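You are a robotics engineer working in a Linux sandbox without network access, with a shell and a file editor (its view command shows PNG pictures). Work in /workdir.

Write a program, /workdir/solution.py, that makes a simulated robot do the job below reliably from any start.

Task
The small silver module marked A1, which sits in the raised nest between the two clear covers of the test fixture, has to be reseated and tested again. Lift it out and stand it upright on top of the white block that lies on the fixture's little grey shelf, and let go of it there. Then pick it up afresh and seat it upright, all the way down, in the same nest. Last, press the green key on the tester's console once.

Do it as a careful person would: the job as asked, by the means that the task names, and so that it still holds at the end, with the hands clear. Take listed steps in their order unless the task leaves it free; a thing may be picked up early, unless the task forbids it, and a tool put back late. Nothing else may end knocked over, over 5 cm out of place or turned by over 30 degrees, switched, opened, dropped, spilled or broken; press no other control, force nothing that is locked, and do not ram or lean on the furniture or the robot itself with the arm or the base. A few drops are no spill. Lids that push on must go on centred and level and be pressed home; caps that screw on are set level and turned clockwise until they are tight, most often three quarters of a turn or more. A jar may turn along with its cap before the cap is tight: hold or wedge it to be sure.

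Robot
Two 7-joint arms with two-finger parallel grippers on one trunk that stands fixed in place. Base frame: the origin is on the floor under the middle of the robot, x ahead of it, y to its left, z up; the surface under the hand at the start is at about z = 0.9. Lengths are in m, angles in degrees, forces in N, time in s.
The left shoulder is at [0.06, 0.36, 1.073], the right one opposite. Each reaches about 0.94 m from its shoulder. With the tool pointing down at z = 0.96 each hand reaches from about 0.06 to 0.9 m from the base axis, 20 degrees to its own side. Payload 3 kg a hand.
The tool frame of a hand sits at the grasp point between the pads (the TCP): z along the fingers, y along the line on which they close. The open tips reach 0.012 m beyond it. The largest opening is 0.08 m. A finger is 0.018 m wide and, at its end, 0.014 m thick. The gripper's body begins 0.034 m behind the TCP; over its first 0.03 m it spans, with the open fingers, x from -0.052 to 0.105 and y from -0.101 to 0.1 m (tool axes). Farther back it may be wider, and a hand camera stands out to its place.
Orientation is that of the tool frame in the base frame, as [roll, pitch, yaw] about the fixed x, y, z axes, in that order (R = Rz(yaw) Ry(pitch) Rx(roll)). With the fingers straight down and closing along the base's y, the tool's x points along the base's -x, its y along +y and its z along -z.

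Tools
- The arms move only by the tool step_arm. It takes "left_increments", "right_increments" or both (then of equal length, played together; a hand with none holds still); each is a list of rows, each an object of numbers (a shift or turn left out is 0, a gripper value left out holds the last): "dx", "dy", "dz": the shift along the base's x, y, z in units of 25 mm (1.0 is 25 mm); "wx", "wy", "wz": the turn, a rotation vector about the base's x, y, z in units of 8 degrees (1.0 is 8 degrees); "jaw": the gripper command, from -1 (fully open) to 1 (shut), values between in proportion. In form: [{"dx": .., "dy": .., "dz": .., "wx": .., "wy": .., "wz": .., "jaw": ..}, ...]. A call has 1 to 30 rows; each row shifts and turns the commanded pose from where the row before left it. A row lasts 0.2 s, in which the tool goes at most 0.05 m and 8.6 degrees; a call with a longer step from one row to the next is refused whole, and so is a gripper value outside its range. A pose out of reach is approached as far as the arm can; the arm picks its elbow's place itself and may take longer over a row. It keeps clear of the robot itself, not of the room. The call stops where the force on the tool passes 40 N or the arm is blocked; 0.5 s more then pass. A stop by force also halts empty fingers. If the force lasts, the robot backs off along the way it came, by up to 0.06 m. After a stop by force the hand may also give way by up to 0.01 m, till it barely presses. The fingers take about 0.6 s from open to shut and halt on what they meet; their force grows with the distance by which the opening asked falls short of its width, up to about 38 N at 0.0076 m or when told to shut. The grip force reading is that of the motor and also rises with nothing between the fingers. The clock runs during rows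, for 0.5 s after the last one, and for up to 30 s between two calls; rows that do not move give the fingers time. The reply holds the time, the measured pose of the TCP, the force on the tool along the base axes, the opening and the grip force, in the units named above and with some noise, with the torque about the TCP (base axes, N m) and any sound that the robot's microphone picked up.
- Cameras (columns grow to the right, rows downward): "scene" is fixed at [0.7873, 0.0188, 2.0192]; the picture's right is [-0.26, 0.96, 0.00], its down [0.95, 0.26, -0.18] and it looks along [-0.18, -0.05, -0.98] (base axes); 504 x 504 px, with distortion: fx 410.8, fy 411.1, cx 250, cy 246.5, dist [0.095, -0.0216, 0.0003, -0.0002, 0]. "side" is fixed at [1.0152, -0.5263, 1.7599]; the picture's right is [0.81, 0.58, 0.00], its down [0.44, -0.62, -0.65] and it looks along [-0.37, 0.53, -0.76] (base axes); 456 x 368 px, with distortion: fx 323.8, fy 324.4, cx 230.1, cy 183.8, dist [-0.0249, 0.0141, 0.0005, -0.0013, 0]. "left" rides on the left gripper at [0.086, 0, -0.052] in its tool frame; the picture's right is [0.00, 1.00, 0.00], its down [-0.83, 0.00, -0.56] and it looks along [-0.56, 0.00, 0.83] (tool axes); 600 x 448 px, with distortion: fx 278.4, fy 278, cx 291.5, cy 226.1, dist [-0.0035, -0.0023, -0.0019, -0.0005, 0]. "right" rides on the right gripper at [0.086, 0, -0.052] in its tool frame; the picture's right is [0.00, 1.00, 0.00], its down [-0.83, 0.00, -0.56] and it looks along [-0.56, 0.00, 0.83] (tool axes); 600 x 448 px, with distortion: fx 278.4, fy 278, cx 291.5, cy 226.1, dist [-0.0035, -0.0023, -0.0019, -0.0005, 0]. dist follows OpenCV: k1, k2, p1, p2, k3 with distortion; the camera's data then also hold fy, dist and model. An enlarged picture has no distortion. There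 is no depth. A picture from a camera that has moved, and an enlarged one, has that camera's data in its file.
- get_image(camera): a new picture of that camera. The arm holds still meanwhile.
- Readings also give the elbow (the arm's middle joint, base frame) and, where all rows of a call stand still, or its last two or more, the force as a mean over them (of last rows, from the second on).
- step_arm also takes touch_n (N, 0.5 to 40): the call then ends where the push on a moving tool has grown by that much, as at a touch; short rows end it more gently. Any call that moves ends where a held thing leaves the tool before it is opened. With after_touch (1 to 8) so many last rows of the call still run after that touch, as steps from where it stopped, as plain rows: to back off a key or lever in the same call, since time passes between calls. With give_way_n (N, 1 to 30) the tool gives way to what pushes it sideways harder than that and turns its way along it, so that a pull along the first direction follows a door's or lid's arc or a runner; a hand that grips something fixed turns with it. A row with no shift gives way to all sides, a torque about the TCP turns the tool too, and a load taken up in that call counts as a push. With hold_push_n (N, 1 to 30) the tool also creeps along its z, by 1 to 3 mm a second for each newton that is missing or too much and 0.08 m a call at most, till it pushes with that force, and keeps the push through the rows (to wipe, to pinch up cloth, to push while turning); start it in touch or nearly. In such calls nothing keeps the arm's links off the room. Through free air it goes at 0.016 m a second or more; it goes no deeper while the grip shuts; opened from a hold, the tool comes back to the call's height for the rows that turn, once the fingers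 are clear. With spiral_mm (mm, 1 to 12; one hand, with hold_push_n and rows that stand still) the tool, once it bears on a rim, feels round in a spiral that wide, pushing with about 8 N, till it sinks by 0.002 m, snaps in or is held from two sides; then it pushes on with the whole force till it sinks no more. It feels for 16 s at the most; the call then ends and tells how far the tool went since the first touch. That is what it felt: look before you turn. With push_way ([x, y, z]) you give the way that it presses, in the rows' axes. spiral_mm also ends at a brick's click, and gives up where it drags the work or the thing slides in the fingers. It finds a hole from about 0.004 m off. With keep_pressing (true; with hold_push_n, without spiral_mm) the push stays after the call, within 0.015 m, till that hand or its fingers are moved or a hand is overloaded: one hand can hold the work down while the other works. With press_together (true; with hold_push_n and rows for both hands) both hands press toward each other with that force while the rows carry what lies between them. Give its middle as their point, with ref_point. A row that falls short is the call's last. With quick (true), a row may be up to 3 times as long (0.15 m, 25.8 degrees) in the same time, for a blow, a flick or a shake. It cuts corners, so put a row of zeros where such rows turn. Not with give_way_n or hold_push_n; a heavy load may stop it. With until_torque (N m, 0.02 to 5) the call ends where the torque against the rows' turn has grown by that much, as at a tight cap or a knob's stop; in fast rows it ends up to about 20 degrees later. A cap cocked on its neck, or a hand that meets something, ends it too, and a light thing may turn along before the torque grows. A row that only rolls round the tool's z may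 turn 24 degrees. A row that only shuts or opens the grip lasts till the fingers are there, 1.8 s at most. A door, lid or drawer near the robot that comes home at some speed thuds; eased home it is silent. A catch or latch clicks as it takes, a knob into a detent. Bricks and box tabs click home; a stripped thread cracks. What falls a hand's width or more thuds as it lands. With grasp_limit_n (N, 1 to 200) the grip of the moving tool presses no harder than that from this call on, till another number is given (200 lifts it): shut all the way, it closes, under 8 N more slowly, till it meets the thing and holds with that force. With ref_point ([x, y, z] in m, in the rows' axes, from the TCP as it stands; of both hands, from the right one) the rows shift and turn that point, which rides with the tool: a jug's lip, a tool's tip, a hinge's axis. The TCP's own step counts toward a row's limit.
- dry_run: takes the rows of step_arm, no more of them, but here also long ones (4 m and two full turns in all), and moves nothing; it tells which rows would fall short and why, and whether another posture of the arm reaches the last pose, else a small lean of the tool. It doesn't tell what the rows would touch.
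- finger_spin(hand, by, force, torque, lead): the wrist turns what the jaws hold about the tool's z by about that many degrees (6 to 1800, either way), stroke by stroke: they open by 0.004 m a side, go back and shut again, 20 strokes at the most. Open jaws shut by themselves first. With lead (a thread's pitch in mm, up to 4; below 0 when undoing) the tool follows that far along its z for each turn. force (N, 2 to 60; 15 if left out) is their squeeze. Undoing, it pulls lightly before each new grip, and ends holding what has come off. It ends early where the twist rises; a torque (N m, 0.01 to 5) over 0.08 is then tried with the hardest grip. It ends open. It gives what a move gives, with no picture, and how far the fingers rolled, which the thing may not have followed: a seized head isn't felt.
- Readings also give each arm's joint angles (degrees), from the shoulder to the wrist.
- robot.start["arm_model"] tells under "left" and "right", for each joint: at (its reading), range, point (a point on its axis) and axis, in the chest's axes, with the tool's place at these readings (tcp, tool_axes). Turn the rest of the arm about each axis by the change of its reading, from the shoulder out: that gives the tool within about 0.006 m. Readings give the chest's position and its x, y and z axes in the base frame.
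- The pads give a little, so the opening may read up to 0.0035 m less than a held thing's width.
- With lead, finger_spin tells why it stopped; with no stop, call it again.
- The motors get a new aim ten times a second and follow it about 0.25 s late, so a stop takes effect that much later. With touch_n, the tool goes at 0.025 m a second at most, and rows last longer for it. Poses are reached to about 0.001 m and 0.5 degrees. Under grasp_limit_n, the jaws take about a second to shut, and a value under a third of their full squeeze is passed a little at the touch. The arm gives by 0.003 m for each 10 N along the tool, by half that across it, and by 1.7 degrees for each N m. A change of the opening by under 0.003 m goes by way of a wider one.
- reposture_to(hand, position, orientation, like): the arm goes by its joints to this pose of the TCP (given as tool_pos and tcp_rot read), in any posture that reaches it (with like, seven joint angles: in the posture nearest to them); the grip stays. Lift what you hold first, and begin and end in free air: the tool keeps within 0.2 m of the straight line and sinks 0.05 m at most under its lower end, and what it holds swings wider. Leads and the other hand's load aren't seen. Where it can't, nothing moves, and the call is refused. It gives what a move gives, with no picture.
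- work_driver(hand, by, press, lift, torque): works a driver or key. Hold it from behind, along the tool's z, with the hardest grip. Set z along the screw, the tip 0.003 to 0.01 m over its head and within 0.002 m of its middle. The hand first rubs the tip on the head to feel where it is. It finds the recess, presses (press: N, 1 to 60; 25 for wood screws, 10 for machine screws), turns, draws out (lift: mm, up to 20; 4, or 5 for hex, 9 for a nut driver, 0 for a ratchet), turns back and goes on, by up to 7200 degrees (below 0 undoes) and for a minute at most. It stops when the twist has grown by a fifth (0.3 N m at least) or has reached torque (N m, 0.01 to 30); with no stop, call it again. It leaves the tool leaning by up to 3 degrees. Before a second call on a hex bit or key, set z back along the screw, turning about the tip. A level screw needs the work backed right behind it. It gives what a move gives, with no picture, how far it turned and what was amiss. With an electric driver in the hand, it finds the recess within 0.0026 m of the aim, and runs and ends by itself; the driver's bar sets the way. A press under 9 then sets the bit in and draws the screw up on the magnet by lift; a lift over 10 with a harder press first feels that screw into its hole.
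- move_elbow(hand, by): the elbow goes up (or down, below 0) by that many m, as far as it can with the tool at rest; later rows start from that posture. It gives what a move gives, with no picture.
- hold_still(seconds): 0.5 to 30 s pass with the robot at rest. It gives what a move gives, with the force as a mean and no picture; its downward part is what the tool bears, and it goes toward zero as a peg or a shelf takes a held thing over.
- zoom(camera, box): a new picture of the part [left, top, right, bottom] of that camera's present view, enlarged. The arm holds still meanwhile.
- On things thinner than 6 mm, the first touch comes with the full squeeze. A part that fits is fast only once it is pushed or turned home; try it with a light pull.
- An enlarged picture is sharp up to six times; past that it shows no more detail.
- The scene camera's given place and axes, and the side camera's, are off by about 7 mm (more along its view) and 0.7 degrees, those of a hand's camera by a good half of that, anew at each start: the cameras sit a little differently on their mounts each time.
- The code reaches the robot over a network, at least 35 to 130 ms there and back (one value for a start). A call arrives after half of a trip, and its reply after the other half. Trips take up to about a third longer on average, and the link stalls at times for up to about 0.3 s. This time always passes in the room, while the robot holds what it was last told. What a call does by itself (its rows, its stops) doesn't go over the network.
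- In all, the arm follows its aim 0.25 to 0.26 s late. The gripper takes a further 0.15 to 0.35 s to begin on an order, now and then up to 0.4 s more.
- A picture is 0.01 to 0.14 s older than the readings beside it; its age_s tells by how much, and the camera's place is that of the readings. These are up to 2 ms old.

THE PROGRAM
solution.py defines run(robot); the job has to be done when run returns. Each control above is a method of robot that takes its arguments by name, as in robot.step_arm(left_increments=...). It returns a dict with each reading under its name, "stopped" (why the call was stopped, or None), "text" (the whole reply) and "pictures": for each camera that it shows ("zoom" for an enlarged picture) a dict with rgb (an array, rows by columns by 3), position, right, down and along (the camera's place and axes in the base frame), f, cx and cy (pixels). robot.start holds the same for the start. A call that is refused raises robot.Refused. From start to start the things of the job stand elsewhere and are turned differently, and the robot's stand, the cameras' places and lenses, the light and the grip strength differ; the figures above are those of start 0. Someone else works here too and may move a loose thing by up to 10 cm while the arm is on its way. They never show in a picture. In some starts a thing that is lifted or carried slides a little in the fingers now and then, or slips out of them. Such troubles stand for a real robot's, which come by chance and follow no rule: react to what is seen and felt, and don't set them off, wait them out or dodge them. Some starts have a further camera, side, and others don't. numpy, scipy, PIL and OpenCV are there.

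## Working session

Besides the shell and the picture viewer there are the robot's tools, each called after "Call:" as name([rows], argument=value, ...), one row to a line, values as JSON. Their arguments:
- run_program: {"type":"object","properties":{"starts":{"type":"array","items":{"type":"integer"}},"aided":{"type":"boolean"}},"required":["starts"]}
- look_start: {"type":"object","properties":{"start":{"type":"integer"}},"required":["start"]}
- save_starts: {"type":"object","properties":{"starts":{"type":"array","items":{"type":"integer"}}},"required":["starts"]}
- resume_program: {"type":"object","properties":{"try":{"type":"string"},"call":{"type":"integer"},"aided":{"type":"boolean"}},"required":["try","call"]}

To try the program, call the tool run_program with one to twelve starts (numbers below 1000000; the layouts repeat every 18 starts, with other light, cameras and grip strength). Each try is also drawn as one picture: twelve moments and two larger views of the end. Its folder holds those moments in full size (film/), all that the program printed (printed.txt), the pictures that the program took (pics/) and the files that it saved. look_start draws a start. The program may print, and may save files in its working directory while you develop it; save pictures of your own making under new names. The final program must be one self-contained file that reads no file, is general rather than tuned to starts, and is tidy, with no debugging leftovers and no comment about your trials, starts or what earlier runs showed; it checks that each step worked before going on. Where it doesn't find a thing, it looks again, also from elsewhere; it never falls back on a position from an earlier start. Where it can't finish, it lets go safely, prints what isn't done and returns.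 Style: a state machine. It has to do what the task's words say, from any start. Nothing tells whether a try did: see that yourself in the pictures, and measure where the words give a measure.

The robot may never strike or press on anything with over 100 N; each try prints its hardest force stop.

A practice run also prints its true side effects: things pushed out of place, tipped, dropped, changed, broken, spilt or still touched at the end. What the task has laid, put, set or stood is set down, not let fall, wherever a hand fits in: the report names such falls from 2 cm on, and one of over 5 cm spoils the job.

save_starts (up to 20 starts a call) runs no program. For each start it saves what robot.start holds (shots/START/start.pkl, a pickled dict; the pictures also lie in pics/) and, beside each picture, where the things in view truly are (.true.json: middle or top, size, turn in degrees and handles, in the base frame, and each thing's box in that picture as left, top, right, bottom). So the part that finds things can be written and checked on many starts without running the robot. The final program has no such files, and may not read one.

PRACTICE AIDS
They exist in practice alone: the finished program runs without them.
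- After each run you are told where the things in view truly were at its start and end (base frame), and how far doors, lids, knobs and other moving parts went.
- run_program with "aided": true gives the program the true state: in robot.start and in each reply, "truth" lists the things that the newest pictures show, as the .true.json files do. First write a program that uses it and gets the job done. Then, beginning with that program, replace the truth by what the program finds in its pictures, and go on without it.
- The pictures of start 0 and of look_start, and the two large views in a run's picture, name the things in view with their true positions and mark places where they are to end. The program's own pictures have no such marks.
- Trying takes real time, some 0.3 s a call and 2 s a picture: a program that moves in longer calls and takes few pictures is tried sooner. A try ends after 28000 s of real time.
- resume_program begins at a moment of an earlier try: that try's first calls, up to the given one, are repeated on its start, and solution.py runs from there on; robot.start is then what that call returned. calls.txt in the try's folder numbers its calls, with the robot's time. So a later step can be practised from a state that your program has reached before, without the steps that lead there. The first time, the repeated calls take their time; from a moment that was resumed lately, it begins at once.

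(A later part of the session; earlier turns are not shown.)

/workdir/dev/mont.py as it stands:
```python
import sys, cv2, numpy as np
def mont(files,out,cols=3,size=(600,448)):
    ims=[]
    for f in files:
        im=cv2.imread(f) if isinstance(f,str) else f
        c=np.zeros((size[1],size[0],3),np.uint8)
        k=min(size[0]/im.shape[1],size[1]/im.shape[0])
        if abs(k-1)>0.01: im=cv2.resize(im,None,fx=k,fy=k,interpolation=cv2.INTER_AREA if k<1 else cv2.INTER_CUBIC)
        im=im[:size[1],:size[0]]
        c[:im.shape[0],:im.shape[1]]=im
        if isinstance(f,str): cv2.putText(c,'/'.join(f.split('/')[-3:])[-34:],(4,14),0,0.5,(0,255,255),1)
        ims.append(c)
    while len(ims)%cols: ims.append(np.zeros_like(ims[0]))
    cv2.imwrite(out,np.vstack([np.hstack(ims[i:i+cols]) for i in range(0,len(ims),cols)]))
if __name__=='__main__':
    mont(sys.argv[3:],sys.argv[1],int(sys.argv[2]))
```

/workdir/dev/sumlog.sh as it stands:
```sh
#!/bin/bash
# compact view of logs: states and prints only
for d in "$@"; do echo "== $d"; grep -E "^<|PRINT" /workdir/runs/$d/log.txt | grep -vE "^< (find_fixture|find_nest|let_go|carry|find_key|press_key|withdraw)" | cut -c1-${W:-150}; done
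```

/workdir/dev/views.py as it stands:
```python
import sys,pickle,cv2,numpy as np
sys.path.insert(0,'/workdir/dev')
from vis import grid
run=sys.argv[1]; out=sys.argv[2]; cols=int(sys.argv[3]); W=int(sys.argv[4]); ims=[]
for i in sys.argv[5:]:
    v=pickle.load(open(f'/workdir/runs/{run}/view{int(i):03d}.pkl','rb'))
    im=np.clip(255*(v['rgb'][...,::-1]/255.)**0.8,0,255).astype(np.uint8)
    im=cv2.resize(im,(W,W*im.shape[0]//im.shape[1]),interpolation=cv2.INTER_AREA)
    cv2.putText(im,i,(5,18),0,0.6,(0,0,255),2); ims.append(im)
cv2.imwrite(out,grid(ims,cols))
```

Call:
run_program(starts=[3,4,0,5,17,11,7,1])

```text
start 3: the program ran to its end; ended at 324 s after 203 calls; force stops 0; side effects: none; picture: runs/014_start3/film.png
truly, at the start (base frame, m): small silver module middle [0.848, -0.329, 0.96], turned 90.0 degrees; white setting block middle [0.649, -0.18, 0.964], turned 90.0 degrees; green test key middle [0.792, 0.315, 0.963], slid to -0.0 (shut 0.0, open 0.004); small silver module middle [0.648, 0.272, 0.918], turned 89.0 degrees; small silver module middle [0.648, 0.327, 0.918], turned 91.0 degrees; right clamp lever middle [0.765, -0.08, 0.957], turned to -0.0 degrees (shut 0.0, open 59.0); small silver module middle [0.648, 0.217, 0.918], turned 87.0 degrees; insulation test cover middle [0.835, -0.227, 0.932], turned to -0.0 degrees (shut 0.0, open 100.0); small silver module middle [0.648, 0.382, 0.918], turned 93.0 degrees; green earth wire middle [0.882, -0.366, 0.958]; black module tray middle [0.678, 0.3, 0.906], turned 90.0 degrees; right clamp bar middle [0.765, -0.104, 0.917], turned to -1.0 degrees (shut -3.0, open 90.0); small silver module middle [0.708, 0.272, 0.918], turned 90.0 degrees; small silver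 module middle [0.708, 0.327, 0.918], turned 92.0 degrees; programming cover middle [0.837, -0.432, 0.933], turned to -0.0 degrees (shut 0.0, open 100.0); small silver module middle [0.708, 0.217, 0.918], turned 88.0 degrees
truly, at the end (base frame, m): small silver module middle [0.847, -0.329, 0.96], turned 90.0 degrees; white setting block middle [0.649, -0.18, 0.964], turned 90.0 degrees; green test key middle [0.792, 0.315, 0.963], slid to -0.0 (shut 0.0, open 0.004); small silver module middle [0.648, 0.382, 0.918], turned 93.0 degrees; small silver module middle [0.648, 0.327, 0.918], turned 91.0 degrees; small silver module middle [0.648, 0.272, 0.918], turned 89.0 degrees; small silver module middle [0.708, 0.327, 0.918], turned 92.0 degrees; black module tray middle [0.678, 0.3, 0.906], turned 90.0 degrees; green circuit board middle [0.649, 0.481, 0.91], turned 93.0 degrees; small silver module middle [0.648, 0.217, 0.918], turned 87.0 degrees; small silver module middle [0.708, 0.272, 0.918], turned 90.0 degrees; blue program key middle [0.792, 0.263, 0.963], slid to -0.0 (shut 0.0, open 0.004); small silver module middle [0.708, 0.217, 0.918], turned 88.0 degrees; yellow insulation key middle [0.792, 0.211, 0.963], slid to -0.0 (shut 0.0, open 0.004); green circuit board middle [0.649, 0.555, 0.91], turned 94.0 degrees; right clamp lever middle [0.765, -0.08, 0.957], turned to -0.0 degrees (shut 0.0, open 59.0)
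truly, parts that move: green test key slides from 0 (shut) to 4 (open) mm: -0 at the start, -0 to 4 on the way, -0 at the end; right clamp lever turns from 0 (shut) to 59 (open) degrees: -0 at the start, -0 to -0 on the way, -0 at the end; insulation test cover turns from 0 (shut) to 100 (open) degrees: -0 at the start, -0 to -0 on the way, -0 at the end; right clamp bar turns from -3 (shut) to 90 (open) degrees: -1 at the start, -1 to -1 on the way, -1 at the end; programming cover turns from 0 (shut) to 100 (open) degrees: -0 at the start, -0 to -0 on the way, -0 at the end; blue program key slides from 0 (shut) to 4 (open) mm: -0 at the start, -0 to -0 on the way, -0 at the end; yellow insulation key slides from 0 (shut) to 4 (open) mm: -0 at the start, -0 to -0 on the way, -0 at the end; test probe slides from 0 (shut) to 12 (open) mm: -0 at the start, -0 to -0 on the way, -0 at the end
The module slipped out of the fingers.
The module slipped out of the fingers.
The module slipped out of the fingers.
The module is reseated and the green key pressed.

start 4: the program ran to its end; ended at 182 s after 115 calls; force stops 0; side effects: none; picture: runs/014_start4/film.png
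truly, at the start (base frame, m): small silver module middle [0.848, -0.329, 0.96], turned 90.0 degrees; white setting block middle [0.649, -0.179, 0.964], turned 90.0 degrees; green test key middle [0.792, 0.315, 0.963], slid to -0.0 (shut 0.0, open 0.004); small silver module middle [0.605, 0.243, 0.918], turned 87.0 degrees; small silver module middle [0.605, 0.298, 0.918], turned 89.0 degrees; right clamp lever middle [0.765, -0.08, 0.957], turned to -0.0 degrees (shut 0.0, open 59.0); small silver module middle [0.665, 0.243, 0.918], turned 88.0 degrees; small silver module middle [0.605, 0.353, 0.918], turned 91.0 degrees; small silver module middle [0.665, 0.298, 0.918], turned 90.0 degrees; black module tray middle [0.635, 0.325, 0.906], turned 90.0 degrees; yellow insulation key middle [0.792, 0.211, 0.963], slid to -0.0 (shut 0.0, open 0.004); small silver module middle [0.665, 0.353, 0.918], turned 92.0 degrees; right clamp bar middle [0.765, -0.104, 0.917], turned to -1.0 degrees (shut -3.0, open 90.0); red emergency stop middle [0.797, 0.094, 0.986], slid to 0.0 (shut 0.0, open 0.008); white reset key middle [0.792, 0.159, 0.963], slid to -0.0 (shut 0.0, open 0.004); insulation test cover middle [0.835, -0.226, 0.932], turned to -0.0 degrees (shut 0.0, open 100.0)
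truly, at the end (base frame, m): small silver module middle [0.847, -0.329, 0.96], turned 90.0 degrees; white setting block middle [0.64, -0.185, 0.964], turned 101.0 degrees; green test key middle [0.792, 0.315, 0.963], slid to -0.0 (shut 0.0, open 0.004); small silver module middle [0.605, 0.353, 0.918], turned 91.0 degrees; small silver module middle [0.605, 0.408, 0.918], turned 93.0 degrees; small silver module middle [0.605, 0.298, 0.918], turned 89.0 degrees; small silver module middle [0.665, 0.353, 0.918], turned 92.0 degrees; small silver module middle [0.605, 0.243, 0.918], turned 87.0 degrees; small silver module middle [0.665, 0.298, 0.918], turned 90.0 degrees; black module tray middle [0.635, 0.325, 0.906], turned 90.0 degrees; small silver module middle [0.665, 0.243, 0.918], turned 88.0 degrees; green circuit board middle [0.606, 0.506, 0.91], turned 93.0 degrees; right clamp lever middle [0.765, -0.08, 0.957], turned to -0.0 degrees (shut 0.0, open 59.0); blue program key middle [0.792, 0.263, 0.963], slid to -0.0 (shut 0.0, open 0.004); yellow insulation key middle [0.792, 0.211, 0.963], slid to -0.0 (shut 0.0, open 0.004); green circuit board middle [0.606, 0.58, 0.91], turned 94.0 degrees
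truly, parts that move: green test key slides from 0 (shut) to 4 (open) mm: -0 at the start, -0 to 4 on the way, -0 at the end; right clamp lever turns from 0 (shut) to 59 (open) degrees: -0 at the start, -0 to -0 on the way, -0 at the end; yellow insulation key slides from 0 (shut) to 4 (open) mm: -0 at the start, -0 to -0 on the way, -0 at the end; right clamp bar turns from -3 (shut) to 90 (open) degrees: -1 at the start, -1 to -1 on the way, -1 at the end; red emergency stop slides from 0 (shut) to 8 (open) mm: 0 at the start, 0 to 0 on the way, 0 at the end; white reset key slides from 0 (shut) to 4 (open) mm: -0 at the start, -0 to -0 on the way, -0 at the end; insulation test cover turns from 0 (shut) to 100 (open) degrees: -0 at the start, -0 to -0 on the way, -0 at the end; blue program key slides from 0 (shut) to 4 (open) mm: -0 at the start, -0 to -0 on the way, -0 at the end
The module slipped out of the fingers.
The module is reseated and the green key pressed.

start 0: the program ran to its end; ended at 216 s after 131 calls; force stops 5, the hardest at 52 N; side effects: module tipped; picture: runs/014_start0/film.png
truly, at the start (base frame, m): small silver module middle [0.848, -0.329, 0.96], turned 90.0 degrees; white setting block middle [0.649, -0.179, 0.964], turned 90.0 degrees; green test key middle [0.792, 0.315, 0.963], slid to -0.0 (shut 0.0, open 0.004); small silver module middle [0.647, 0.218, 0.918], turned 87.0 degrees; small silver module middle [0.647, 0.273, 0.918], turned 89.0 degrees
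truly, at the end (base frame, m): small silver module middle [0.676, -0.224, 0.967], turned 4.0 degrees; white setting block middle [0.647, -0.156, 0.964], turned 96.0 degrees; green test key middle [0.792, 0.315, 0.963], slid to -0.0 (shut 0.0, open 0.004); small silver module middle [0.647, 0.383, 0.918], turned 93.0 degrees; small silver module middle [0.647, 0.328, 0.918], turned 91.0 degrees; small silver module middle [0.647, 0.273, 0.918], turned 89.0 degrees; small silver module middle [0.707, 0.328, 0.918], turned 92.0 degrees; black module tray middle [0.677, 0.3, 0.906], turned 90.0 degrees; small silver module middle [0.647, 0.218, 0.918], turned 87.0 degrees; green circuit board middle [0.648, 0.481, 0.91], turned 93.0 degrees; small silver module middle [0.707, 0.273, 0.918], turned 90.0 degrees; blue program key middle [0.792, 0.263, 0.963], slid to -0.0 (shut 0.0, open 0.004); small silver module middle [0.707, 0.218, 0.918], turned 88.0 degrees; yellow insulation key middle [0.792, 0.211, 0.963], slid to -0.0 (shut 0.0, open 0.004); green circuit board middle [0.648, 0.555, 0.91], turned 94.0 degrees; blue board tray middle [0.677, 0.555, 0.904], turned 90.0 degrees
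truly, parts that move: green test key slides from 0 (shut) to 4 (open) mm: -0 at the start, -0 to -0 on the way, -0 at the end; blue program key slides from 0 (shut) to 4 (open) mm: -0 at the start, -0 to -0 on the way, -0 at the end; yellow insulation key slides from 0 (shut) to 4 (open) mm: -0 at the start, -0 to -0 on the way, -0 at the end; insulation test cover turns from 0 (shut) to 100 (open) degrees: -0 at the start, -0 to -0 on the way, -0 at the end; programming cover turns from 0 (shut) to 100 (open) degrees: -0 at the start, -0 to -0 on the way, -0 at the end; test probe slides from 0 (shut) to 12 (open) mm: -0 at the start, -0 to -0 on the way, -0 at the end; right clamp bar turns from -3 (shut) to 90 (open) degrees: -1 at the start, -1 to -1 on the way, -1 at the end; right clamp lever turns from 0 (shut) to 59 (open) degrees: -0 at the start, -0 to -0 on the way, -0 at the end
The module slipped out of the fingers.
CARRY was cut short: stopped in row 9 (right hand): the force on the tool passed its limit at 52 N (the readings are from after the stop); the commanded pose is now the measured one
CARRY was cut short: stopped in row 5 (right hand): the force on the tool passed its limit at 48 N (the readings are from after the stop); the commanded pose is now the measured one
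CARRY was cut short: stopped in row 5 (right hand): the force on the tool passed its limit at 46 N (the readings are from after the stop); the commanded pose is now the measured one
CARRY was cut short: stopped in row 5 (right hand): the force on the tool passed its limit at 46 N (the readings are from after the stop); the commanded pose is now the measured one
CARRY was cut short: stopped in row 5 (right hand): the force on the tool passed its limit at 50 N (the readings are from after the stop); the commanded pose is now the measured one
Not done: standing the module on the block, seating the module, pressing the green key.

start 5: the program ran to its end; ended at 148 s after 145 calls; force stops 0; side effects: module was dropped, not set down; small silver module was let fall 8 cm into its place; picture: runs/014_start5/film.png
truly, at the start (base frame, m): small silver module middle [0.898, -0.329, 0.96], turned 90.0 degrees; white setting block middle [0.698, -0.171, 0.964], turned 3.0 degrees; green test key middle [0.842, 0.315, 0.963], slid to -0.0 (shut 0.0, open 0.004); right clamp lever middle [0.815, -0.08, 0.957], turned to -0.0 degrees (shut 0.0, open 59.0); right clamp bar middle [0.815, -0.104, 0.917], turned to -1.0 degrees (shut -3.0, open 90.0); small silver module middle [0.681, 0.273, 0.918], turned 89.0 degrees; small silver module middle [0.681, 0.328, 0.918], turned 91.0 degrees; small silver module middle [0.681, 0.218, 0.918], turned 87.0 degrees; small silver module middle [0.681, 0.383, 0.918], turned 93.0 degrees; insulation test cover middle [0.885, -0.226, 0.932], turned to -0.0 degrees (shut 0.0, open 100.0)
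truly, at the end (base frame, m): small silver module middle [0.732, -0.329, 0.916], turned 90.0 degrees; white setting block middle [0.698, -0.171, 0.964], turned 3.0 degrees; green test key middle [0.842, 0.315, 0.963], slid to -0.0 (shut 0.0, open 0.004); small silver module middle [0.681, 0.383, 0.918], turned 93.0 degrees; small silver module middle [0.681, 0.328, 0.918], turned 91.0 degrees; small silver module middle [0.681, 0.273, 0.918], turned 89.0 degrees; small silver module middle [0.681, 0.218, 0.918], turned 87.0 degrees; small silver module middle [0.741, 0.328, 0.918], turned 92.0 degrees; green circuit board middle [0.682, 0.481, 0.91], turned 93.0 degrees; black module tray middle [0.711, 0.3, 0.906], turned 90.0 degrees; small silver module middle [0.741, 0.273, 0.918], turned 90.0 degrees; right clamp lever middle [0.815, -0.08, 0.957], turned to -0.0 degrees (shut 0.0, open 59.0); small silver module middle [0.741, 0.218, 0.918], turned 88.0 degrees; green circuit board middle [0.682, 0.555, 0.91], turned 94.0 degrees; blue program key middle [0.842, 0.263, 0.963], slid to -0.0 (shut 0.0, open 0.004); right clamp bar middle [0.815, -0.104, 0.917], turned to -1.0 degrees (shut -3.0, open 90.0)
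truly, parts that move: green test key slides from 0 (shut) to 4 (open) mm: -0 at the start, -0 to -0 on the way, -0 at the end; right clamp lever turns from 0 (shut) to 59 (open) degrees: -0 at the start, -0 to -0 on the way, -0 at the end; right clamp bar turns from -3 (shut) to 90 (open) degrees: -1 at the start, -1 to -1 on the way, -1 at the end; insulation test cover turns from 0 (shut) to 100 (open) degrees: -0 at the start, -0 to -0 on the way, -0 at the end; blue program key slides from 0 (shut) to 4 (open) mm: -0 at the start, -0 to -0 on the way, -0 at the end; programming cover turns from 0 (shut) to 100 (open) degrees: -0 at the start, -0 to -0 on the way, -0 at the end; test probe slides from 0 (shut) to 12 (open) mm: -0 at the start, -0 to -0 on the way, -0 at the end; left clamp bar turns from -3 (shut) to 90 (open) degrees: -1.7 at the start, -1.7 to -1.7 on the way, -1.7 at the end
The module slipped out of the fingers.
The module is not to be found.
Not done: seating the module, pressing the green key.

start 17: the program ran to its end; ended at 176 s after 107 calls; force stops 0; side effects: none; picture: runs/014_start17/film.png
truly, at the start (base frame, m): small silver module middle [0.848, -0.279, 0.96], turned 90.0 degrees; white setting block middle [0.645, -0.151, 0.964], turned 92.0 degrees; green test key middle [0.792, 0.365, 0.963], slid to -0.0 (shut 0.0, open 0.004); small silver module middle [0.655, 0.323, 0.918], turned 89.0 degrees; small silver module middle [0.655, 0.268, 0.918], turned 87.0 degrees; small silver module middle [0.655, 0.378, 0.918], turned 91.0 degrees; small silver module middle [0.655, 0.433, 0.918], turned 93.0 degrees; small silver module middle [0.715, 0.323, 0.918], turned 90.0 degrees; small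 silver module middle [0.715, 0.268, 0.918], turned 88.0 degrees; black module tray middle [0.685, 0.35, 0.906], turned 90.0 degrees; blue program key middle [0.792, 0.313, 0.963], slid to -0.0 (shut 0.0, open 0.004); yellow insulation key middle [0.792, 0.261, 0.963], slid to -0.0 (shut 0.0, open 0.004); small silver module middle [0.715, 0.378, 0.918], turned 92.0 degrees; white reset key middle [0.792, 0.209, 0.963], slid to -0.0 (shut 0.0, open 0.004); red emergency stop middle [0.797, 0.144, 0.986], slid to 0.0 (shut 0.0, open 0.008); test voltage dial middle [0.858, 0.286, 0.965], turned to 45.0 degrees (shut 0.0, open 90.0)
truly, at the end (base frame, m): small silver module middle [0.847, -0.279, 0.96], turned 90.0 degrees; white setting block middle [0.645, -0.151, 0.964], turned 92.0 degrees; green test key middle [0.792, 0.365, 0.963], slid to -0.0 (shut 0.0, open 0.004); small silver module middle [0.655, 0.378, 0.918], turned 91.0 degrees; small silver module middle [0.655, 0.323, 0.918], turned 89.0 degrees; small silver module middle [0.655, 0.433, 0.918], turned 93.0 degrees; small silver module middle [0.655, 0.268, 0.918], turned 87.0 degrees; black module tray middle [0.685, 0.35, 0.906], turned 90.0 degrees; small silver module middle [0.715, 0.378, 0.918], turned 92.0 degrees; small silver module middle [0.715, 0.323, 0.918], turned 90.0 degrees; blue program key middle [0.792, 0.313, 0.963], slid to -0.0 (shut 0.0, open 0.004); small silver module middle [0.715, 0.268, 0.918], turned 88.0 degrees; yellow insulation key middle [0.792, 0.261, 0.963], slid to -0.0 (shut 0.0, open 0.004); green circuit board middle [0.656, 0.531, 0.91], turned 93.0 degrees; white reset key middle [0.792, 0.209, 0.963], slid to -0.0 (shut 0.0, open 0.004); main switch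 middle [0.858, 0.358, 0.965], turned to 90.0 degrees (shut 0.0, open 90.0)
truly, parts that move: green test key slides from 0 (shut) to 4 (open) mm: -0 at the start, -0 to 4 on the way, -0 at the end; blue program key slides from 0 (shut) to 4 (open) mm: -0 at the start, -0 to -0 on the way, -0 at the end; yellow insulation key slides from 0 (shut) to 4 (open) mm: -0 at the start, -0 to -0 on the way, -0 at the end; white reset key slides from 0 (shut) to 4 (open) mm: -0 at the start, -0 to -0 on the way, -0 at the end; red emergency stop slides from 0 (shut) to 8 (open) mm: 0 at the start, 0 to 0 on the way, 0 at the end; test voltage dial turns from 0 (shut) to 90 (open) degrees: 45 at the start, 45 to 45 on the way, 45 at the end; main switch turns from 0 (shut) to 90 (open) degrees: 90 at the start, 90 to 90 on the way, 90 at the end; insulation test cover turns from 0 (shut) to 100 (open) degrees: -0 at the start, -0 to -0 on the way, -0 at the end
The module slipped out of the fingers.
The module is reseated and the green key pressed.

start 11: the program ran to its end; ended at 187 s after 134 calls; force stops 0; side effects: none; picture: runs/014_start11/film.png
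truly, at the start (base frame, m): small silver module middle [0.898, -0.329, 0.96], turned 90.0 degrees; white setting block middle [0.699, -0.179, 0.964], turned 90.0 degrees; green test key middle [0.842, 0.315, 0.963], slid to -0.0 (shut 0.0, open 0.004); small silver module middle [0.655, 0.244, 0.918], turned 89.0 degrees; small silver module middle [0.655, 0.299, 0.918], turned 91.0 degrees; small silver module middle [0.655, 0.189, 0.918], turned 87.0 degrees; small silver module middle [0.655, 0.354, 0.918], turned 93.0 degrees; black module tray middle [0.685, 0.271, 0.906], turned 90.0 degrees; small silver module middle [0.715, 0.244, 0.918], turned 90.0 degrees; small silver module middle [0.715, 0.299, 0.918], turned 92.0 degrees; small silver module middle [0.715, 0.189, 0.918], turned 88.0 degrees; right clamp lever middle [0.815, -0.08, 0.957], turned to -0.0 degrees (shut 0.0, open 59.0); green circuit board middle [0.656, 0.452, 0.91], turned 93.0 degrees
truly, at the end (base frame, m): small silver module middle [0.897, -0.329, 0.96], turned 90.0 degrees; white setting block middle [0.699, -0.179, 0.964], turned 90.0 degrees; green test key middle [0.842, 0.315, 0.963], slid to -0.0 (shut 0.0, open 0.004); small silver module middle [0.655, 0.354, 0.918], turned 93.0 degrees; small silver module middle [0.655, 0.299, 0.918], turned 91.0 degrees; small silver module middle [0.655, 0.244, 0.918], turned 89.0 degrees; green circuit board middle [0.656, 0.452, 0.91], turned 93.0 degrees; small silver module middle [0.715, 0.299, 0.918], turned 92.0 degrees; black module tray middle [0.685, 0.271, 0.906], turned 90.0 degrees; small silver module middle [0.655, 0.189, 0.918], turned 87.0 degrees; small silver module middle [0.715, 0.244, 0.918], turned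 90.0 degrees; green circuit board middle [0.656, 0.526, 0.91], turned 94.0 degrees; blue board tray middle [0.685, 0.526, 0.904], turned 90.0 degrees; small silver module middle [0.715, 0.189, 0.918], turned 88.0 degrees; green circuit board middle [0.714, 0.526, 0.91], turned 91.0 degrees; blue program key middle [0.842, 0.263, 0.963], slid to -0.0 (shut 0.0, open 0.004)
truly, parts that move: green test key slides from 0 (shut) to 4 (open) mm: -0 at the start, -0 to 4 on the way, -0 at the end; right clamp lever turns from 0 (shut) to 59 (open) degrees: -0 at the start, -0 to -0 on the way, -0 at the end; blue program key slides from 0 (shut) to 4 (open) mm: -0 at the start, -0 to -0 on the way, -0 at the end; insulation test cover turns from 0 (shut) to 100 (open) degrees: -0 at the start, -0 to -0 on the way, -0 at the end; programming cover turns from 0 (shut) to 100 (open) degrees: -0 at the start, -0 to -0 on the way, -0 at the end; test probe slides from 0 (shut) to 12 (open) mm: -0 at the start, -0 to -0 on the way, -0 at the end; right clamp bar turns from -3 (shut) to 90 (open) degrees: -1 at the start, -1 to -1 on the way, -1 at the end; left clamp bar turns from -3 (shut) to 90 (open) degrees: -1.7 at the start, -1.7 to -1.7 on the way, -1.7 at the end
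The module slipped out of the fingers.
The module is reseated and the green key pressed.

start 7: the program ran to its end; ended at 176 s after 102 calls; force stops 0; side effects: none; picture: runs/014_start7/film.png
truly, at the start (base frame, m): small silver module middle [0.848, -0.329, 0.96], turned 90.0 degrees; white setting block middle [0.65, -0.193, 0.964], turned 77.0 degrees; green test key middle [0.792, 0.315, 0.963], slid to -0.0 (shut 0.0, open 0.004); small silver module middle [0.605, 0.353, 0.918], turned 93.0 degrees; small silver module middle [0.605, 0.298, 0.918], turned 91.0 degrees; small silver module middle [0.605, 0.243, 0.918], turned 89.0 degrees; small silver module middle [0.665, 0.298, 0.918], turned 92.0 degrees; small silver module middle [0.665, 0.243, 0.918], turned 90.0 degrees; black module tray middle [0.635, 0.271, 0.906], turned 90.0 degrees; small silver module middle [0.605, 0.188, 0.918], turned 87.0 degrees; blue program key middle [0.792, 0.263, 0.963], slid to -0.0 (shut 0.0, open 0.004); green circuit board middle [0.606, 0.452, 0.91], turned 93.0 degrees; small silver module middle [0.665, 0.188, 0.918], turned 88.0 degrees; yellow insulation key middle [0.792, 0.211, 0.963], slid to -0.0 (shut 0.0, open 0.004); right clamp lever middle [0.765, -0.08, 0.957], turned to -0.0 degrees (shut 0.0, open 59.0); green circuit board middle [0.606, 0.526, 0.91], turned 94.0 degrees
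truly, at the end (base frame, m): small silver module middle [0.847, -0.33, 0.96], turned 90.0 degrees; white setting block middle [0.65, -0.193, 0.964], turned 77.0 degrees; green test key middle [0.792, 0.315, 0.963], slid to -0.0 (shut 0.0, open 0.004); small silver module middle [0.605, 0.353, 0.918], turned 93.0 degrees; small silver module middle [0.605, 0.298, 0.918], turned 91.0 degrees; small silver module middle [0.605, 0.243, 0.918], turned 89.0 degrees; green circuit board middle [0.606, 0.452, 0.91], turned 93.0 degrees; small silver module middle [0.665, 0.298, 0.918], turned 92.0 degrees; black module tray middle [0.635, 0.271, 0.906], turned 90.0 degrees; small silver module middle [0.665, 0.243, 0.918], turned 90.0 degrees; small silver module middle [0.605, 0.188, 0.918], turned 87.0 degrees; green circuit board middle [0.606, 0.526, 0.91], turned 94.0 degrees; right clamp lever middle [0.765, -0.08, 0.957], turned to -0.0 degrees (shut 0.0, open 59.0); blue program key middle [0.792, 0.263, 0.963], slid to -0.0 (shut 0.0, open 0.004); small silver module middle [0.665, 0.188, 0.918], turned 88.0 degrees; blue board tray middle [0.635, 0.526, 0.904], turned 90.0 degrees
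truly, parts that move: green test key slides from 0 (shut) to 4 (open) mm: -0 at the start, -0 to 4 on the way, -0 at the end; blue program key slides from 0 (shut) to 4 (open) mm: -0 at the start, -0 to -0 on the way, -0 at the end; yellow insulation key slides from 0 (shut) to 4 (open) mm: -0 at the start, -0 to -0 on the way, -0 at the end; right clamp lever turns from 0 (shut) to 59 (open) degrees: -0 at the start, -0 to -0 on the way, -0 at the end; insulation test cover turns from 0 (shut) to 100 (open) degrees: -0 at the start, -0 to -0 on the way, -0 at the end; programming cover turns from 0 (shut) to 100 (open) degrees: -0 at the start, -0 to -0 on the way, -0 at the end; test probe slides from 0 (shut) to 12 (open) mm: -0 at the start, -0 to -0 on the way, -0 at the end; right clamp bar turns from -3 (shut) to 90 (open) degrees: -1 at the start, -1 to -1 on the way, -1 at the end
The module slipped out of the fingers.
The module is reseated and the green key pressed.

start 1: the program ran to its end; ended at 223 s after 123 calls; force stops 0; side effects: none; picture: runs/014_start1/film.png
truly, at the start (base frame, m): small silver module middle [0.848, -0.329, 0.96], turned 90.0 degrees; white setting block middle [0.649, -0.179, 0.964], turned 90.0 degrees; green test key middle [0.792, 0.315, 0.963], slid to -0.0 (shut 0.0, open 0.004); small silver module middle [0.605, 0.362, 0.918], turned 93.0 degrees; small silver module middle [0.605, 0.307, 0.918], turned 91.0 degrees; small silver module middle [0.665, 0.307, 0.918], turned 92.0 degrees; small silver module middle [0.605, 0.252, 0.918], turned 89.0 degrees; blue program key middle [0.792, 0.263, 0.963], slid to -0.0 (shut 0.0, open 0.004); small silver module middle [0.665, 0.252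, 0.918], turned 90.0 degrees; black module tray middle [0.635, 0.279, 0.906], turned 90.0 degrees; small silver module middle [0.605, 0.197, 0.918], turned 87.0 degrees; green circuit board middle [0.606, 0.46, 0.91], turned 93.0 degrees; yellow insulation key middle [0.792, 0.211, 0.963], slid to -0.0 (shut 0.0, open 0.004); small silver module middle [0.665, 0.197, 0.918], turned 88.0 degrees; main switch middle [0.858, 0.308, 0.965], turned to 90.0 degrees (shut 0.0, open 90.0); white reset key middle [0.792, 0.159, 0.963], slid to -0.0 (shut 0.0, open 0.004)
truly, at the end (base frame, m): small silver module middle [0.847, -0.33, 0.96], turned 90.0 degrees; white setting block middle [0.649, -0.179, 0.964], turned 90.0 degrees; green test key middle [0.792, 0.315, 0.963], slid to -0.0 (shut 0.0, open 0.004); small silver module middle [0.605, 0.362, 0.918], turned 93.0 degrees; small silver module middle [0.605, 0.307, 0.918], turned 91.0 degrees; small silver module middle [0.605, 0.252, 0.918], turned 89.0 degrees; small silver module middle [0.665, 0.307, 0.918], turned 92.0 degrees; green circuit board middle [0.606, 0.46, 0.91], turned 93.0 degrees; black module tray middle [0.635, 0.279, 0.906], turned 90.0 degrees; small silver module middle [0.665, 0.252, 0.918], turned 90.0 degrees; small silver module middle [0.605, 0.197, 0.918], turned 87.0 degrees; blue program key middle [0.792, 0.263, 0.963], slid to -0.0 (shut 0.0, open 0.004); green circuit board middle [0.606, 0.534, 0.91], turned 94.0 degrees; small silver module middle [0.665, 0.197, 0.918], turned 88.0 degrees; blue board tray middle [0.635, 0.534, 0.904], turned 90.0 degrees; green circuit board middle [0.664, 0.534, 0.91], turned 91.0 degrees
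truly, parts that move: green test key slides from 0 (shut) to 4 (open) mm: -0 at the start, -0 to 4 on the way, -0 at the end; blue program key slides from 0 (shut) to 4 (open) mm: -0 at the start, -0 to -0 on the way, -0 at the end; yellow insulation key slides from 0 (shut) to 4 (open) mm: -0 at the start, -0 to -0 on the way, -0 at the end; main switch turns from 0 (shut) to 90 (open) degrees: 90 at the start, 90 to 90 on the way, 90 at the end; white reset key slides from 0 (shut) to 4 (open) mm: -0 at the start, -0 to -0 on the way, -0 at the end; insulation test cover turns from 0 (shut) to 100 (open) degrees: -0 at the start, -0 to -0 on the way, -0 at the end; programming cover turns from 0 (shut) to 100 (open) degrees: -0 at the start, -0 to -0 on the way, -0 at the end; test probe slides from 0 (shut) to 12 (open) mm: -0 at the start, -0 to -0 on the way, -0 at the end
The module slipped out of the fingers.
The module is reseated and the green key pressed.
```

```bash
cd /workdir && W=165 dev/sumlog.sh 014_start0 014_start3 014_start4 | grep -v "^< pick\|^< find_block" | cut -c1-165; for s in 17 11 7 1; do echo "-- $s"; grep -E "forced|^< search|^< plan" runs/014_start$s/log.txt | cut -c1-110; done
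```

```text
== 014_start0
< plan PICK 4s cost 3.16 pick [ -0. -17. 180.] open 0.045 esc [0. 0. 0.] put [ -0. -17. 180.] target [ 649.  -179.3  972.2][ 0.   0.  -0.1]
PRINT forced drop in carry 1 row 9 of 16
PRINT The module slipped out of the fingers.
< search FIND_BLOCK 24s [ 656.4 -272.4  917.6][90.  -7.1 14.4]
< plan PICK 3s cost 5.68 pick [ 29.   1. 106.] open 0.06 esc [0. 0. 0.] put [-54. -31. 120.] target [ 649.  -179.7  972.3][ 0.   0.  29.9]
< stand CARRY 16s [ 650.8 -206.7  974.1][ 0.  0. 91.] held [-6.1  0.4 17.2][-117.5   -1.   -90.4] at [ 648.8 -177.3 1069.3][ 0.5  0.9 29. ]
< stand CARRY 26s [ 640.4 -228.5  973.8][ 0.   0.  -0.6] held [-6.1  0.5 16.7][-117.6   -0.9  -90.4] at [ 682.  -261.1 1091.5][ 0.2  0.1 30.2]
< stand CARRY 21s [ 654.  -215.6  973.9][ 0.   0.  89.5] held [-6.1  0.3 16.6][-117.6   -0.9  -90.4] at [ 669.5 -277.  1090.8][-0.1  0.1 29.7]
< stand CARRY 20s [ 640.5 -228.8  971.1][ 0.   0.  -0.4] held [-6.   0.2 17.2][-118.    -0.9  -90.4] at [ 683.4 -266.4 1090.2][-0.5  0.1 30.2]
< stand CARRY 16s [ 654.2 -215.8  972.7][ 0.   0.  89.6] held [-6.1  0.3 17. ][-117.6   -1.   -90.4] at [ 671.5 -281.2 1088. ][ 0.4 -0.3 29.7]
< stand CARRY 17s [ 640.7 -228.6  973.3][ 0.   0.  -0.6] held [-6.2  0.2 16.8][-117.7   -0.9  -90.5] at [ 682.8 -261.9 1091.3][-0.1  0.3 30.2]
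< stand CARRY 17s [ 654.1 -216.1  973.7][ 0.   0.  89.6] held [-6.6  0.5 16.8][-116.1   -0.8  -90.7] at [ 669.7 -280.5 1087.3][ 1.7  0.1 30. ]
< stand CARRY 21s [ 655.6 -214.7  920.8][ 0.   0.  89.7] held [-6.8  0.2 16.7][-115.9   -0.7  -90.8] at [ 684.  -266.4 1091.5][ 0.1  0.1 30.1]
PRINT CARRY was cut short: stopped in row 9 (right hand): the force on the tool passed its limit at 52 N (the readings are from after the stop); the commanded pose i
PRINT CARRY was cut short: stopped in row 5 (right hand): the force on the tool passed its limit at 48 N (the readings are from after the stop); the commanded pose i
PRINT CARRY was cut short: stopped in row 5 (right hand): the force on the tool passed its limit at 46 N (the readings are from after the stop); the commanded pose i
PRINT CARRY was cut short: stopped in row 5 (right hand): the force on the tool passed its limit at 46 N (the readings are from after the stop); the commanded pose i
PRINT CARRY was cut short: stopped in row 5 (right hand): the force on the tool passed its limit at 50 N (the readings are from after the stop); the commanded pose i
< give_up WITHDRAW 6s 
PRINT Not done: standing the module on the block, seating the module, pressing the green key.
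== 014_start3
< plan PICK 3s cost 3.16 pick [ -0. -17. 180.] open 0.045 esc [0. 0. 0.] put [ -0. -17. 180.] target [ 648.1 -179.3  972.3][ 0.  0. -0.]
PRINT The module slipped out of the fingers.
< search FIND_BLOCK 21s [ 781.7 -336.3  953.8][ 6.4 23.  15.1]
< plan PICK 4s cost 3.10 pick [  4.   7. 193.] open 0.045 esc [0. 0. 0.] put [ -0. -17. 180.] target [ 648.2 -179.3  972.2][ 0.  0. -0.]
PRINT forced drop in carry 2 row 3 of 14
PRINT The module slipped out of the fingers.
< search FIND_BLOCK 47s [ 710.4 -352.4  917.9][89.7 -6.5 48.6]
< plan PICK 3s cost 6.01 pick [  3.  -6. -42.] open 0.052000000000000005 esc [0. 0. 0.] put [ -2.   0. -90.] target [ 648.1 -166.3  984.2][90.  0. -0.]
< stand LET_GO 13s [ 649.2 -180.1  972.7][ 0.   0.  90.1] held [ 8.7 -0.2  7.3][-87.8  -0.6  90.1] at [ 648.7 -165.7  989.1][90.   0.4 -0.2]
< inspect PLAN 2s [ 646.9 -165.1  988.4][90.3 -6.8  1.1]
< plan PICK 1s cost 4.95 pick [44. -5. 94.] open 0.06 esc [0. 0. 0.] put [-47.   0.  90.] target [ 648.8 -180.1  973.2][ 0.  0. -0.]
< stand LET_GO 10s [ 648.6 -179.5  971.4][ 0.   0.  90.1] held [-7.2  1.3 14.4][-134.3   -0.7  -90.2] at [ 646.8 -179.4  973.2][-0.3 -0.   0.4]
< inspect PLAN 1s [ 648.  -179.6  973.7][0.  0.  0.8]
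< plan PICK 1s cost 0.16 pick [  0. -17. 181.] open 0.045 esc [0. 0. 0.] put [ -0. -17. 180.] target [ 847.1 -329.6  947.2][ 0.  0. -0.]
PRINT The module slipped out of the fingers.
< search FIND_BLOCK 18s [ 708.4 -345.5  902.8][  0.2   0.7 -19.1]
< plan PICK 3s cost 0.15 pick [ -5. -15. 161.] open 0.045 esc [0. 0. 0.] put [ -0. -17. 180.] target [ 847.1 -329.6  947.2][ 0.  0. -0.]
< seat LET_GO 16s held [ 1.2  0.5 22.9][179.8 -15.3   0.6] at [-0.2 -1.3  0.1][ 0.1 -0.  -0.1]
< inspect FIND_KEY 2s [ 847.9 -329.7  947.3][ 0.   0.  -0.2]
PRINT The module is reseated and the green key pressed.
== 014_start4
< plan PICK 3s cost 3.16 pick [ -0. -17. 180.] open 0.045 esc [0. 0. 0.] put [ -0. -17. 180.] target [ 648.6 -179.   973. ][ 0.   0.  -0.2]
< stand LET_GO 21s [ 648.8 -179.   973.3][ 0.   0.  89.8] held [-0.6 -0.3 22.6][ 1.799e+02 -1.660e+01  1.000e-01] at [ 649.  -179.6  974.1][ 0.2 -0.1 -0.5]
< inspect PLAN 3s [ 649.4 -179.4  974.6][ 0.   0.  -0.4]
< plan PICK 2s cost 0.16 pick [ -0. -17. 180.] open 0.045 esc [0. 0. 0.] put [ -0. -17. 180.] target [ 847.5 -328.8  947.4][ 0.   0.  -0.2]
PRINT forced drop in carry 2 row 3 of 16
PRINT The module slipped out of the fingers.
< search FIND_BLOCK 41s [ 662.1 -243.9  955.9][ 0.3  0.7 -0.2]
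< plan PICK 2s cost 2.04 pick [ 12. -16. 182.] open 0.055 esc [0. 0. 0.] put [ -0. -17. 180.] target [ 847.5 -328.8  947.4][ 0.   0.  -0.2]
< seat LET_GO 16s held [-0.3  2.3 31.5][172.1 -17.    1.5] at [0.5 0.1 0.2][ 0.2 -0.  -0.1]
< inspect FIND_KEY 3s [ 848.1 -329.   947.9][ 0.   0.  -0.4]
PRINT The module is reseated and the green key pressed.
-- 17
< plan PICK 3s cost 3.16 pick [  0. -17. 180.] open 0.045 esc [0. 0. 0.] put [  0. -17. 180.] target [ 644.7 -
< plan PICK 2s cost 0.16 pick [ -0. -17. 180.] open 0.045 esc [0. 0. 0.] put [  0. -17. 180.] target [ 848.  -
PRINT forced drop in carry 2 row 6 of 15
< search FIND_BLOCK 20s [ 690.5 -296.8  903.2][-0.1  0.4 -0.3]
< plan PICK 3s cost 0.96 pick [ -0. -17. 160.] open 0.055 esc [0. 0. 0.] put [  0. -17. 180.] target [ 848.  -
-- 11
< plan PICK 3s cost 3.16 pick [  0. -17. 180.] open 0.045 esc [0. 0. 0.] put [  0. -17. 180.] target [ 698.4 -
PRINT forced drop in carry 1 row 0 of 16
< search FIND_BLOCK 67s [ 898.1 -328.8  947.4][-0.1 -0.3  2.7]
< plan PICK 2s cost 3.16 pick [  1. -17. 183.] open 0.045 esc [0. 0. 0.] put [  0. -17. 180.] target [ 698.1 -
< plan PICK 1s cost 0.16 pick [  0. -17. 180.] open 0.045 esc [0. 0. 0.] put [  0. -17. 180.] target [ 897.8 -
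-- 7
< plan PICK 3s cost 3.16 pick [  0. -17. 180.] open 0.045 esc [0. 0. 0.] put [  0. -17. 180.] target [ 648.8 -
PRINT forced drop in carry 1 row 12 of 16
< search FIND_BLOCK 25s [ 625.7 -395.2  902.7][ -0.4   0.3 -82.3]
< plan PICK 2s cost 3.16 pick [-17.  -2.  98.] open 0.045 esc [0. 0. 0.] put [  0. -17. 180.] target [ 648.7 -
< plan PICK 2s cost 0.16 pick [ -0. -17. 180.] open 0.045 esc [0. 0. 0.] put [  0. -17. 180.] target [ 847.4 -
-- 1
< plan PICK 3s cost 3.16 pick [ -0. -17. 179.] open 0.045 esc [0. 0. 0.] put [ -0. -17. 179.] target [ 648.7 -
< plan PICK 2s cost 0.16 pick [ -0. -17. 180.] open 0.045 esc [0. 0. 0.] put [ -0. -17. 179.] target [ 847.5 -
PRINT forced drop in carry 2 row 9 of 16
< search FIND_BLOCK 23s [ 694.1 -307.7  914.7][-76.   -0.3 163.4]
< plan PICK 2s cost 5.67 pick [ 32.  -9. -87.] open 0.07 esc [0. 0. 0.] put [43. -0. 89.] target [ 649.  -179.
< plan PICK 1s cost 0.16 pick [  5. -16. 178.] open 0.045 esc [0. 0. 0.] put [ -0. -17. 179.] target [ 847.5 -
```

```bash
cd /workdir && sed -n '/forced/,$p' runs/014_start5/log.txt | cut -c1-110 | awk '/picture/{printf "%s ", $2; next}{print}' | head -40
```

```text
PRINT forced drop in carry 2 row 6 of 16
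   step right 21  [ 892.1 -328.2 1004.9] [  0. -17. 180.] F [0.0, -0.6, -0.2] op 0.0002  
PRINT The module slipped out of the fingers.
> search t 85.1
   step right 5  [ 892.1 -328.9 1044.7] [  0. -17. 180.] F [0.2, -0.3, 0.2] op 0.0002  
   step right 5  [ 892.1 -328.9 1044.7] [  0. -17. 180.] F [0.1, 0.4, 0.5] op 0.0801  
   step right 3  [ 886.9 -328.2 1062.5] [ -0. -17. 180.] F [-0.4, -0.4, -0.1] op 0.0801  
12 13 14 15 16 17 18 19 20    step right 15  [ 871.8 -390.8 1044.2] [ 15. -10.  91.] F [-0.3, -0.2, 0.0] op 0.0801  
21 22 23 24 25 26 27 28 29    step right 16  [ 811.8 -327.9 1035.4] [ -0. -25.  -0.] F [-0.2, -0.2, 0.5] op 0.0801  
30 31 32 33 34 35 36 37 38    step right 16  [ 871.5 -266.5 1044.4] [-15. -10. -90.] F [0.1, 0.0, -0.1] op 0.0801  
39 40 41 42 43 44 45 46 47    step right 41  [ 866.9 -329.8 1150.4] [  0. -30. 180.] F [0.5, -0.8, 1.0] op 0.0801  
48 49 50 51 52 53 54 55 56    step right 15  [ 819.9 -458.  1088.5] [ 15. -24.  93.] F [0.1, 0.4, -0.6] op 0.0801  
57 58 59 60 61 62 63 64 65    step right 16  [ 734.8 -327.9 1079.2] [  0. -25.  -0.] F [-0.3, 0.5, -1.0] op 0.0801  
66 67 68 69 70 71 72 73 74    step right 15  [ 835.5 -245.4 1125. ] [ -0. -17. -90.] F [0.8, -0.7, -0.1] op 0.0801  
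75 76 77 78 79 80 81 82 83 PRINT The module is not to be found.
< search GIVE_UP 113s None
> give_up t 140.2
< give_up WITHDRAW 0s 
> withdraw t 140.2
   step right 16  [ 570.  -191.7 1251.4] [0. 0. 0.] F [-0.2, 0.3, -0.2] op 0.0801  
   step left 4  [ 550.   359.7 1249.7] [ 0. -0.  0.] F [-0.3, 0.4, 0.4] op 0.0801  
< withdraw END 4s 
PRINT Not done: seating the module, pressing the green key.
```

```bash
cd /workdir && sed -n '/^< search/,/^< seat/p' runs/014_start4/log.txt | grep -v picture | cut -c1-120 | head -24; sed -n '/^> stand/,$p' runs/014_start0/log.txt | head -22 | cut -c1-110
```

```text
< search FIND_BLOCK 41s [ 662.1 -243.9  955.9][ 0.3  0.7 -0.2]
> find_block t 108.9
   step right 4  [ 645.5 -201.5 1085.1] [  0. -17. 180.] F [0.4, 0.4, -0.2] op 0.0799  
   search [ 648.7 -178.7  972.2][ 0.5 -0.4 89.7] 0.97
< find_block PLAN 7s [ 648.7 -178.7  972.2][ 0.   0.  89.7]
> plan t 111.5
< plan PICK 2s cost 2.04 pick [ 12. -16. 182.] open 0.055 esc [0. 0. 0.] put [ -0. -17. 180.] target [ 847.5 -328.8  947
> pick t 111.5
   step right 4  [ 640.6 -254.  1029.3] [ 12. -16. 182.] F [0.2, 0.1, 0.3] op 0.0799  
   step right 5  [ 640.6 -254.  1029.2] [ 12. -16. 182.] F [0.4, 0.1, 0.4] op 0.055  
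   module [ 661.9 -244.1  955.5][-0.4  1.  -0.2] 0.76
   step right 5  [ 646.4 -250.6 1010.4] [ 13. -16. 182.] F [-0.9, -0.6, 0.0] op 0.055  
   step right 16 {'touch_n': 6} [ 654.  -244.3  981.6] [ 13. -16. 182.] F [-0.1, 0.3, 0.7] op 0.055  
   step right 5  [ 654.3 -243.9  984.9] [ 13. -16. 182.] F [0.0, 0.6, 5.4] op 0.025  
   step right 4  [ 653.6 -243.9 1001.2] [ 13. -16. 182.] F [0.1, -0.5, -1.2] op 0.0241  
< pick CARRY 13s 
> carry t 128.6
   step right 15  [ 840.2 -329.2 1009.3] [ -0. -17. 180.] F [0.0, -0.3, -0.3] op 0.0241  
< carry SEAT 4s 
> seat t 132.3
   module [ 849.2 -331.6  979.1][-7.7 -0.1 -1.6] 0.77
   step right 4  [ 839.7 -330.2 1008.7] [  7. -17. 180.] F [0.2, 0.4, 1.1] op 0.0241  
   step right 3  [ 838.7 -331.1 1008.8] [  8. -17. 180.] F [-0.6, 0.5, -0.5] op 0.0241  
   step right 3  [ 838.8 -330.6 1008.3] [  7. -17. 180.] F [1.0, 0.6, -0.4] op 0.0241  
> stand t 97.9
   picture 18
   module [ 649.4 -178.7 1010.1][ 0.6  0.8 29.4] 0.8
   picture 19
   search [ 636.4 -219.8  972. ][-0.2 -0.1  0.3] 0.57
   step right 5  [ 643.1 -166.4 1082.7] [-54. -31. 120.] F [0.0, -0.1, -0.8] op 0.0393  
   picture 20
   search [ 650.8 -206.7  974.1][-0.1  0.3 91. ] 0.76
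< stand CARRY 16s [ 650.8 -206.7  974.1][ 0.  0. 91.] held [-6.1  0.4 17.2][-117.5   -1.   -90.4] at [ 648.8 -
> carry t 102.3
   step right 7  [ 647.2 -200.6 1024.7] [-53. -32. 120.] F [-0.9, -0.1, 0.6] op 0.0393  
< carry STAND 3s 
> stand t 105.8
   picture 21
   module [ 653.1 -211.  1011.5][ 0.2  0.1 30.2] 0.79
   picture 22
   search [ 666.7 -235.3  970.9][1.000e-01 3.000e-01 1.168e+02] 0.21
   step right 5  [ 647.7 -199.4 1085.4] [-53. -32. 120.] F [-0.2, 0.1, -0.5] op 0.0393  
   picture 23
   search [ 663.2 -226.6  973.8][ 0.5 -0.3 30. ] 0.0
   search [ 663.  -228.5  922.4][-0.5  0.4 29. ] 0.0
   step right 5  [ 676.1 -250.7 1104.7] [-53. -32. 120.] F [-0.5, 0.5, -0.4] op 0.0393  
```

```bash
cd /workdir && python3 dev/views.py 014_start0 tmp/v.png 3 380 19 20 24 && python3 dev/views.py 014_start4 tmp/v2.png 3 380 $(grep -B1 "module \[ 661.9" runs/014_start4/log.txt | head -1 | awk '{print $2}') && python3 dev/mont.py tmp/v3.png 1 tmp/v.png tmp/v2.png
```

```text
(no output)
```

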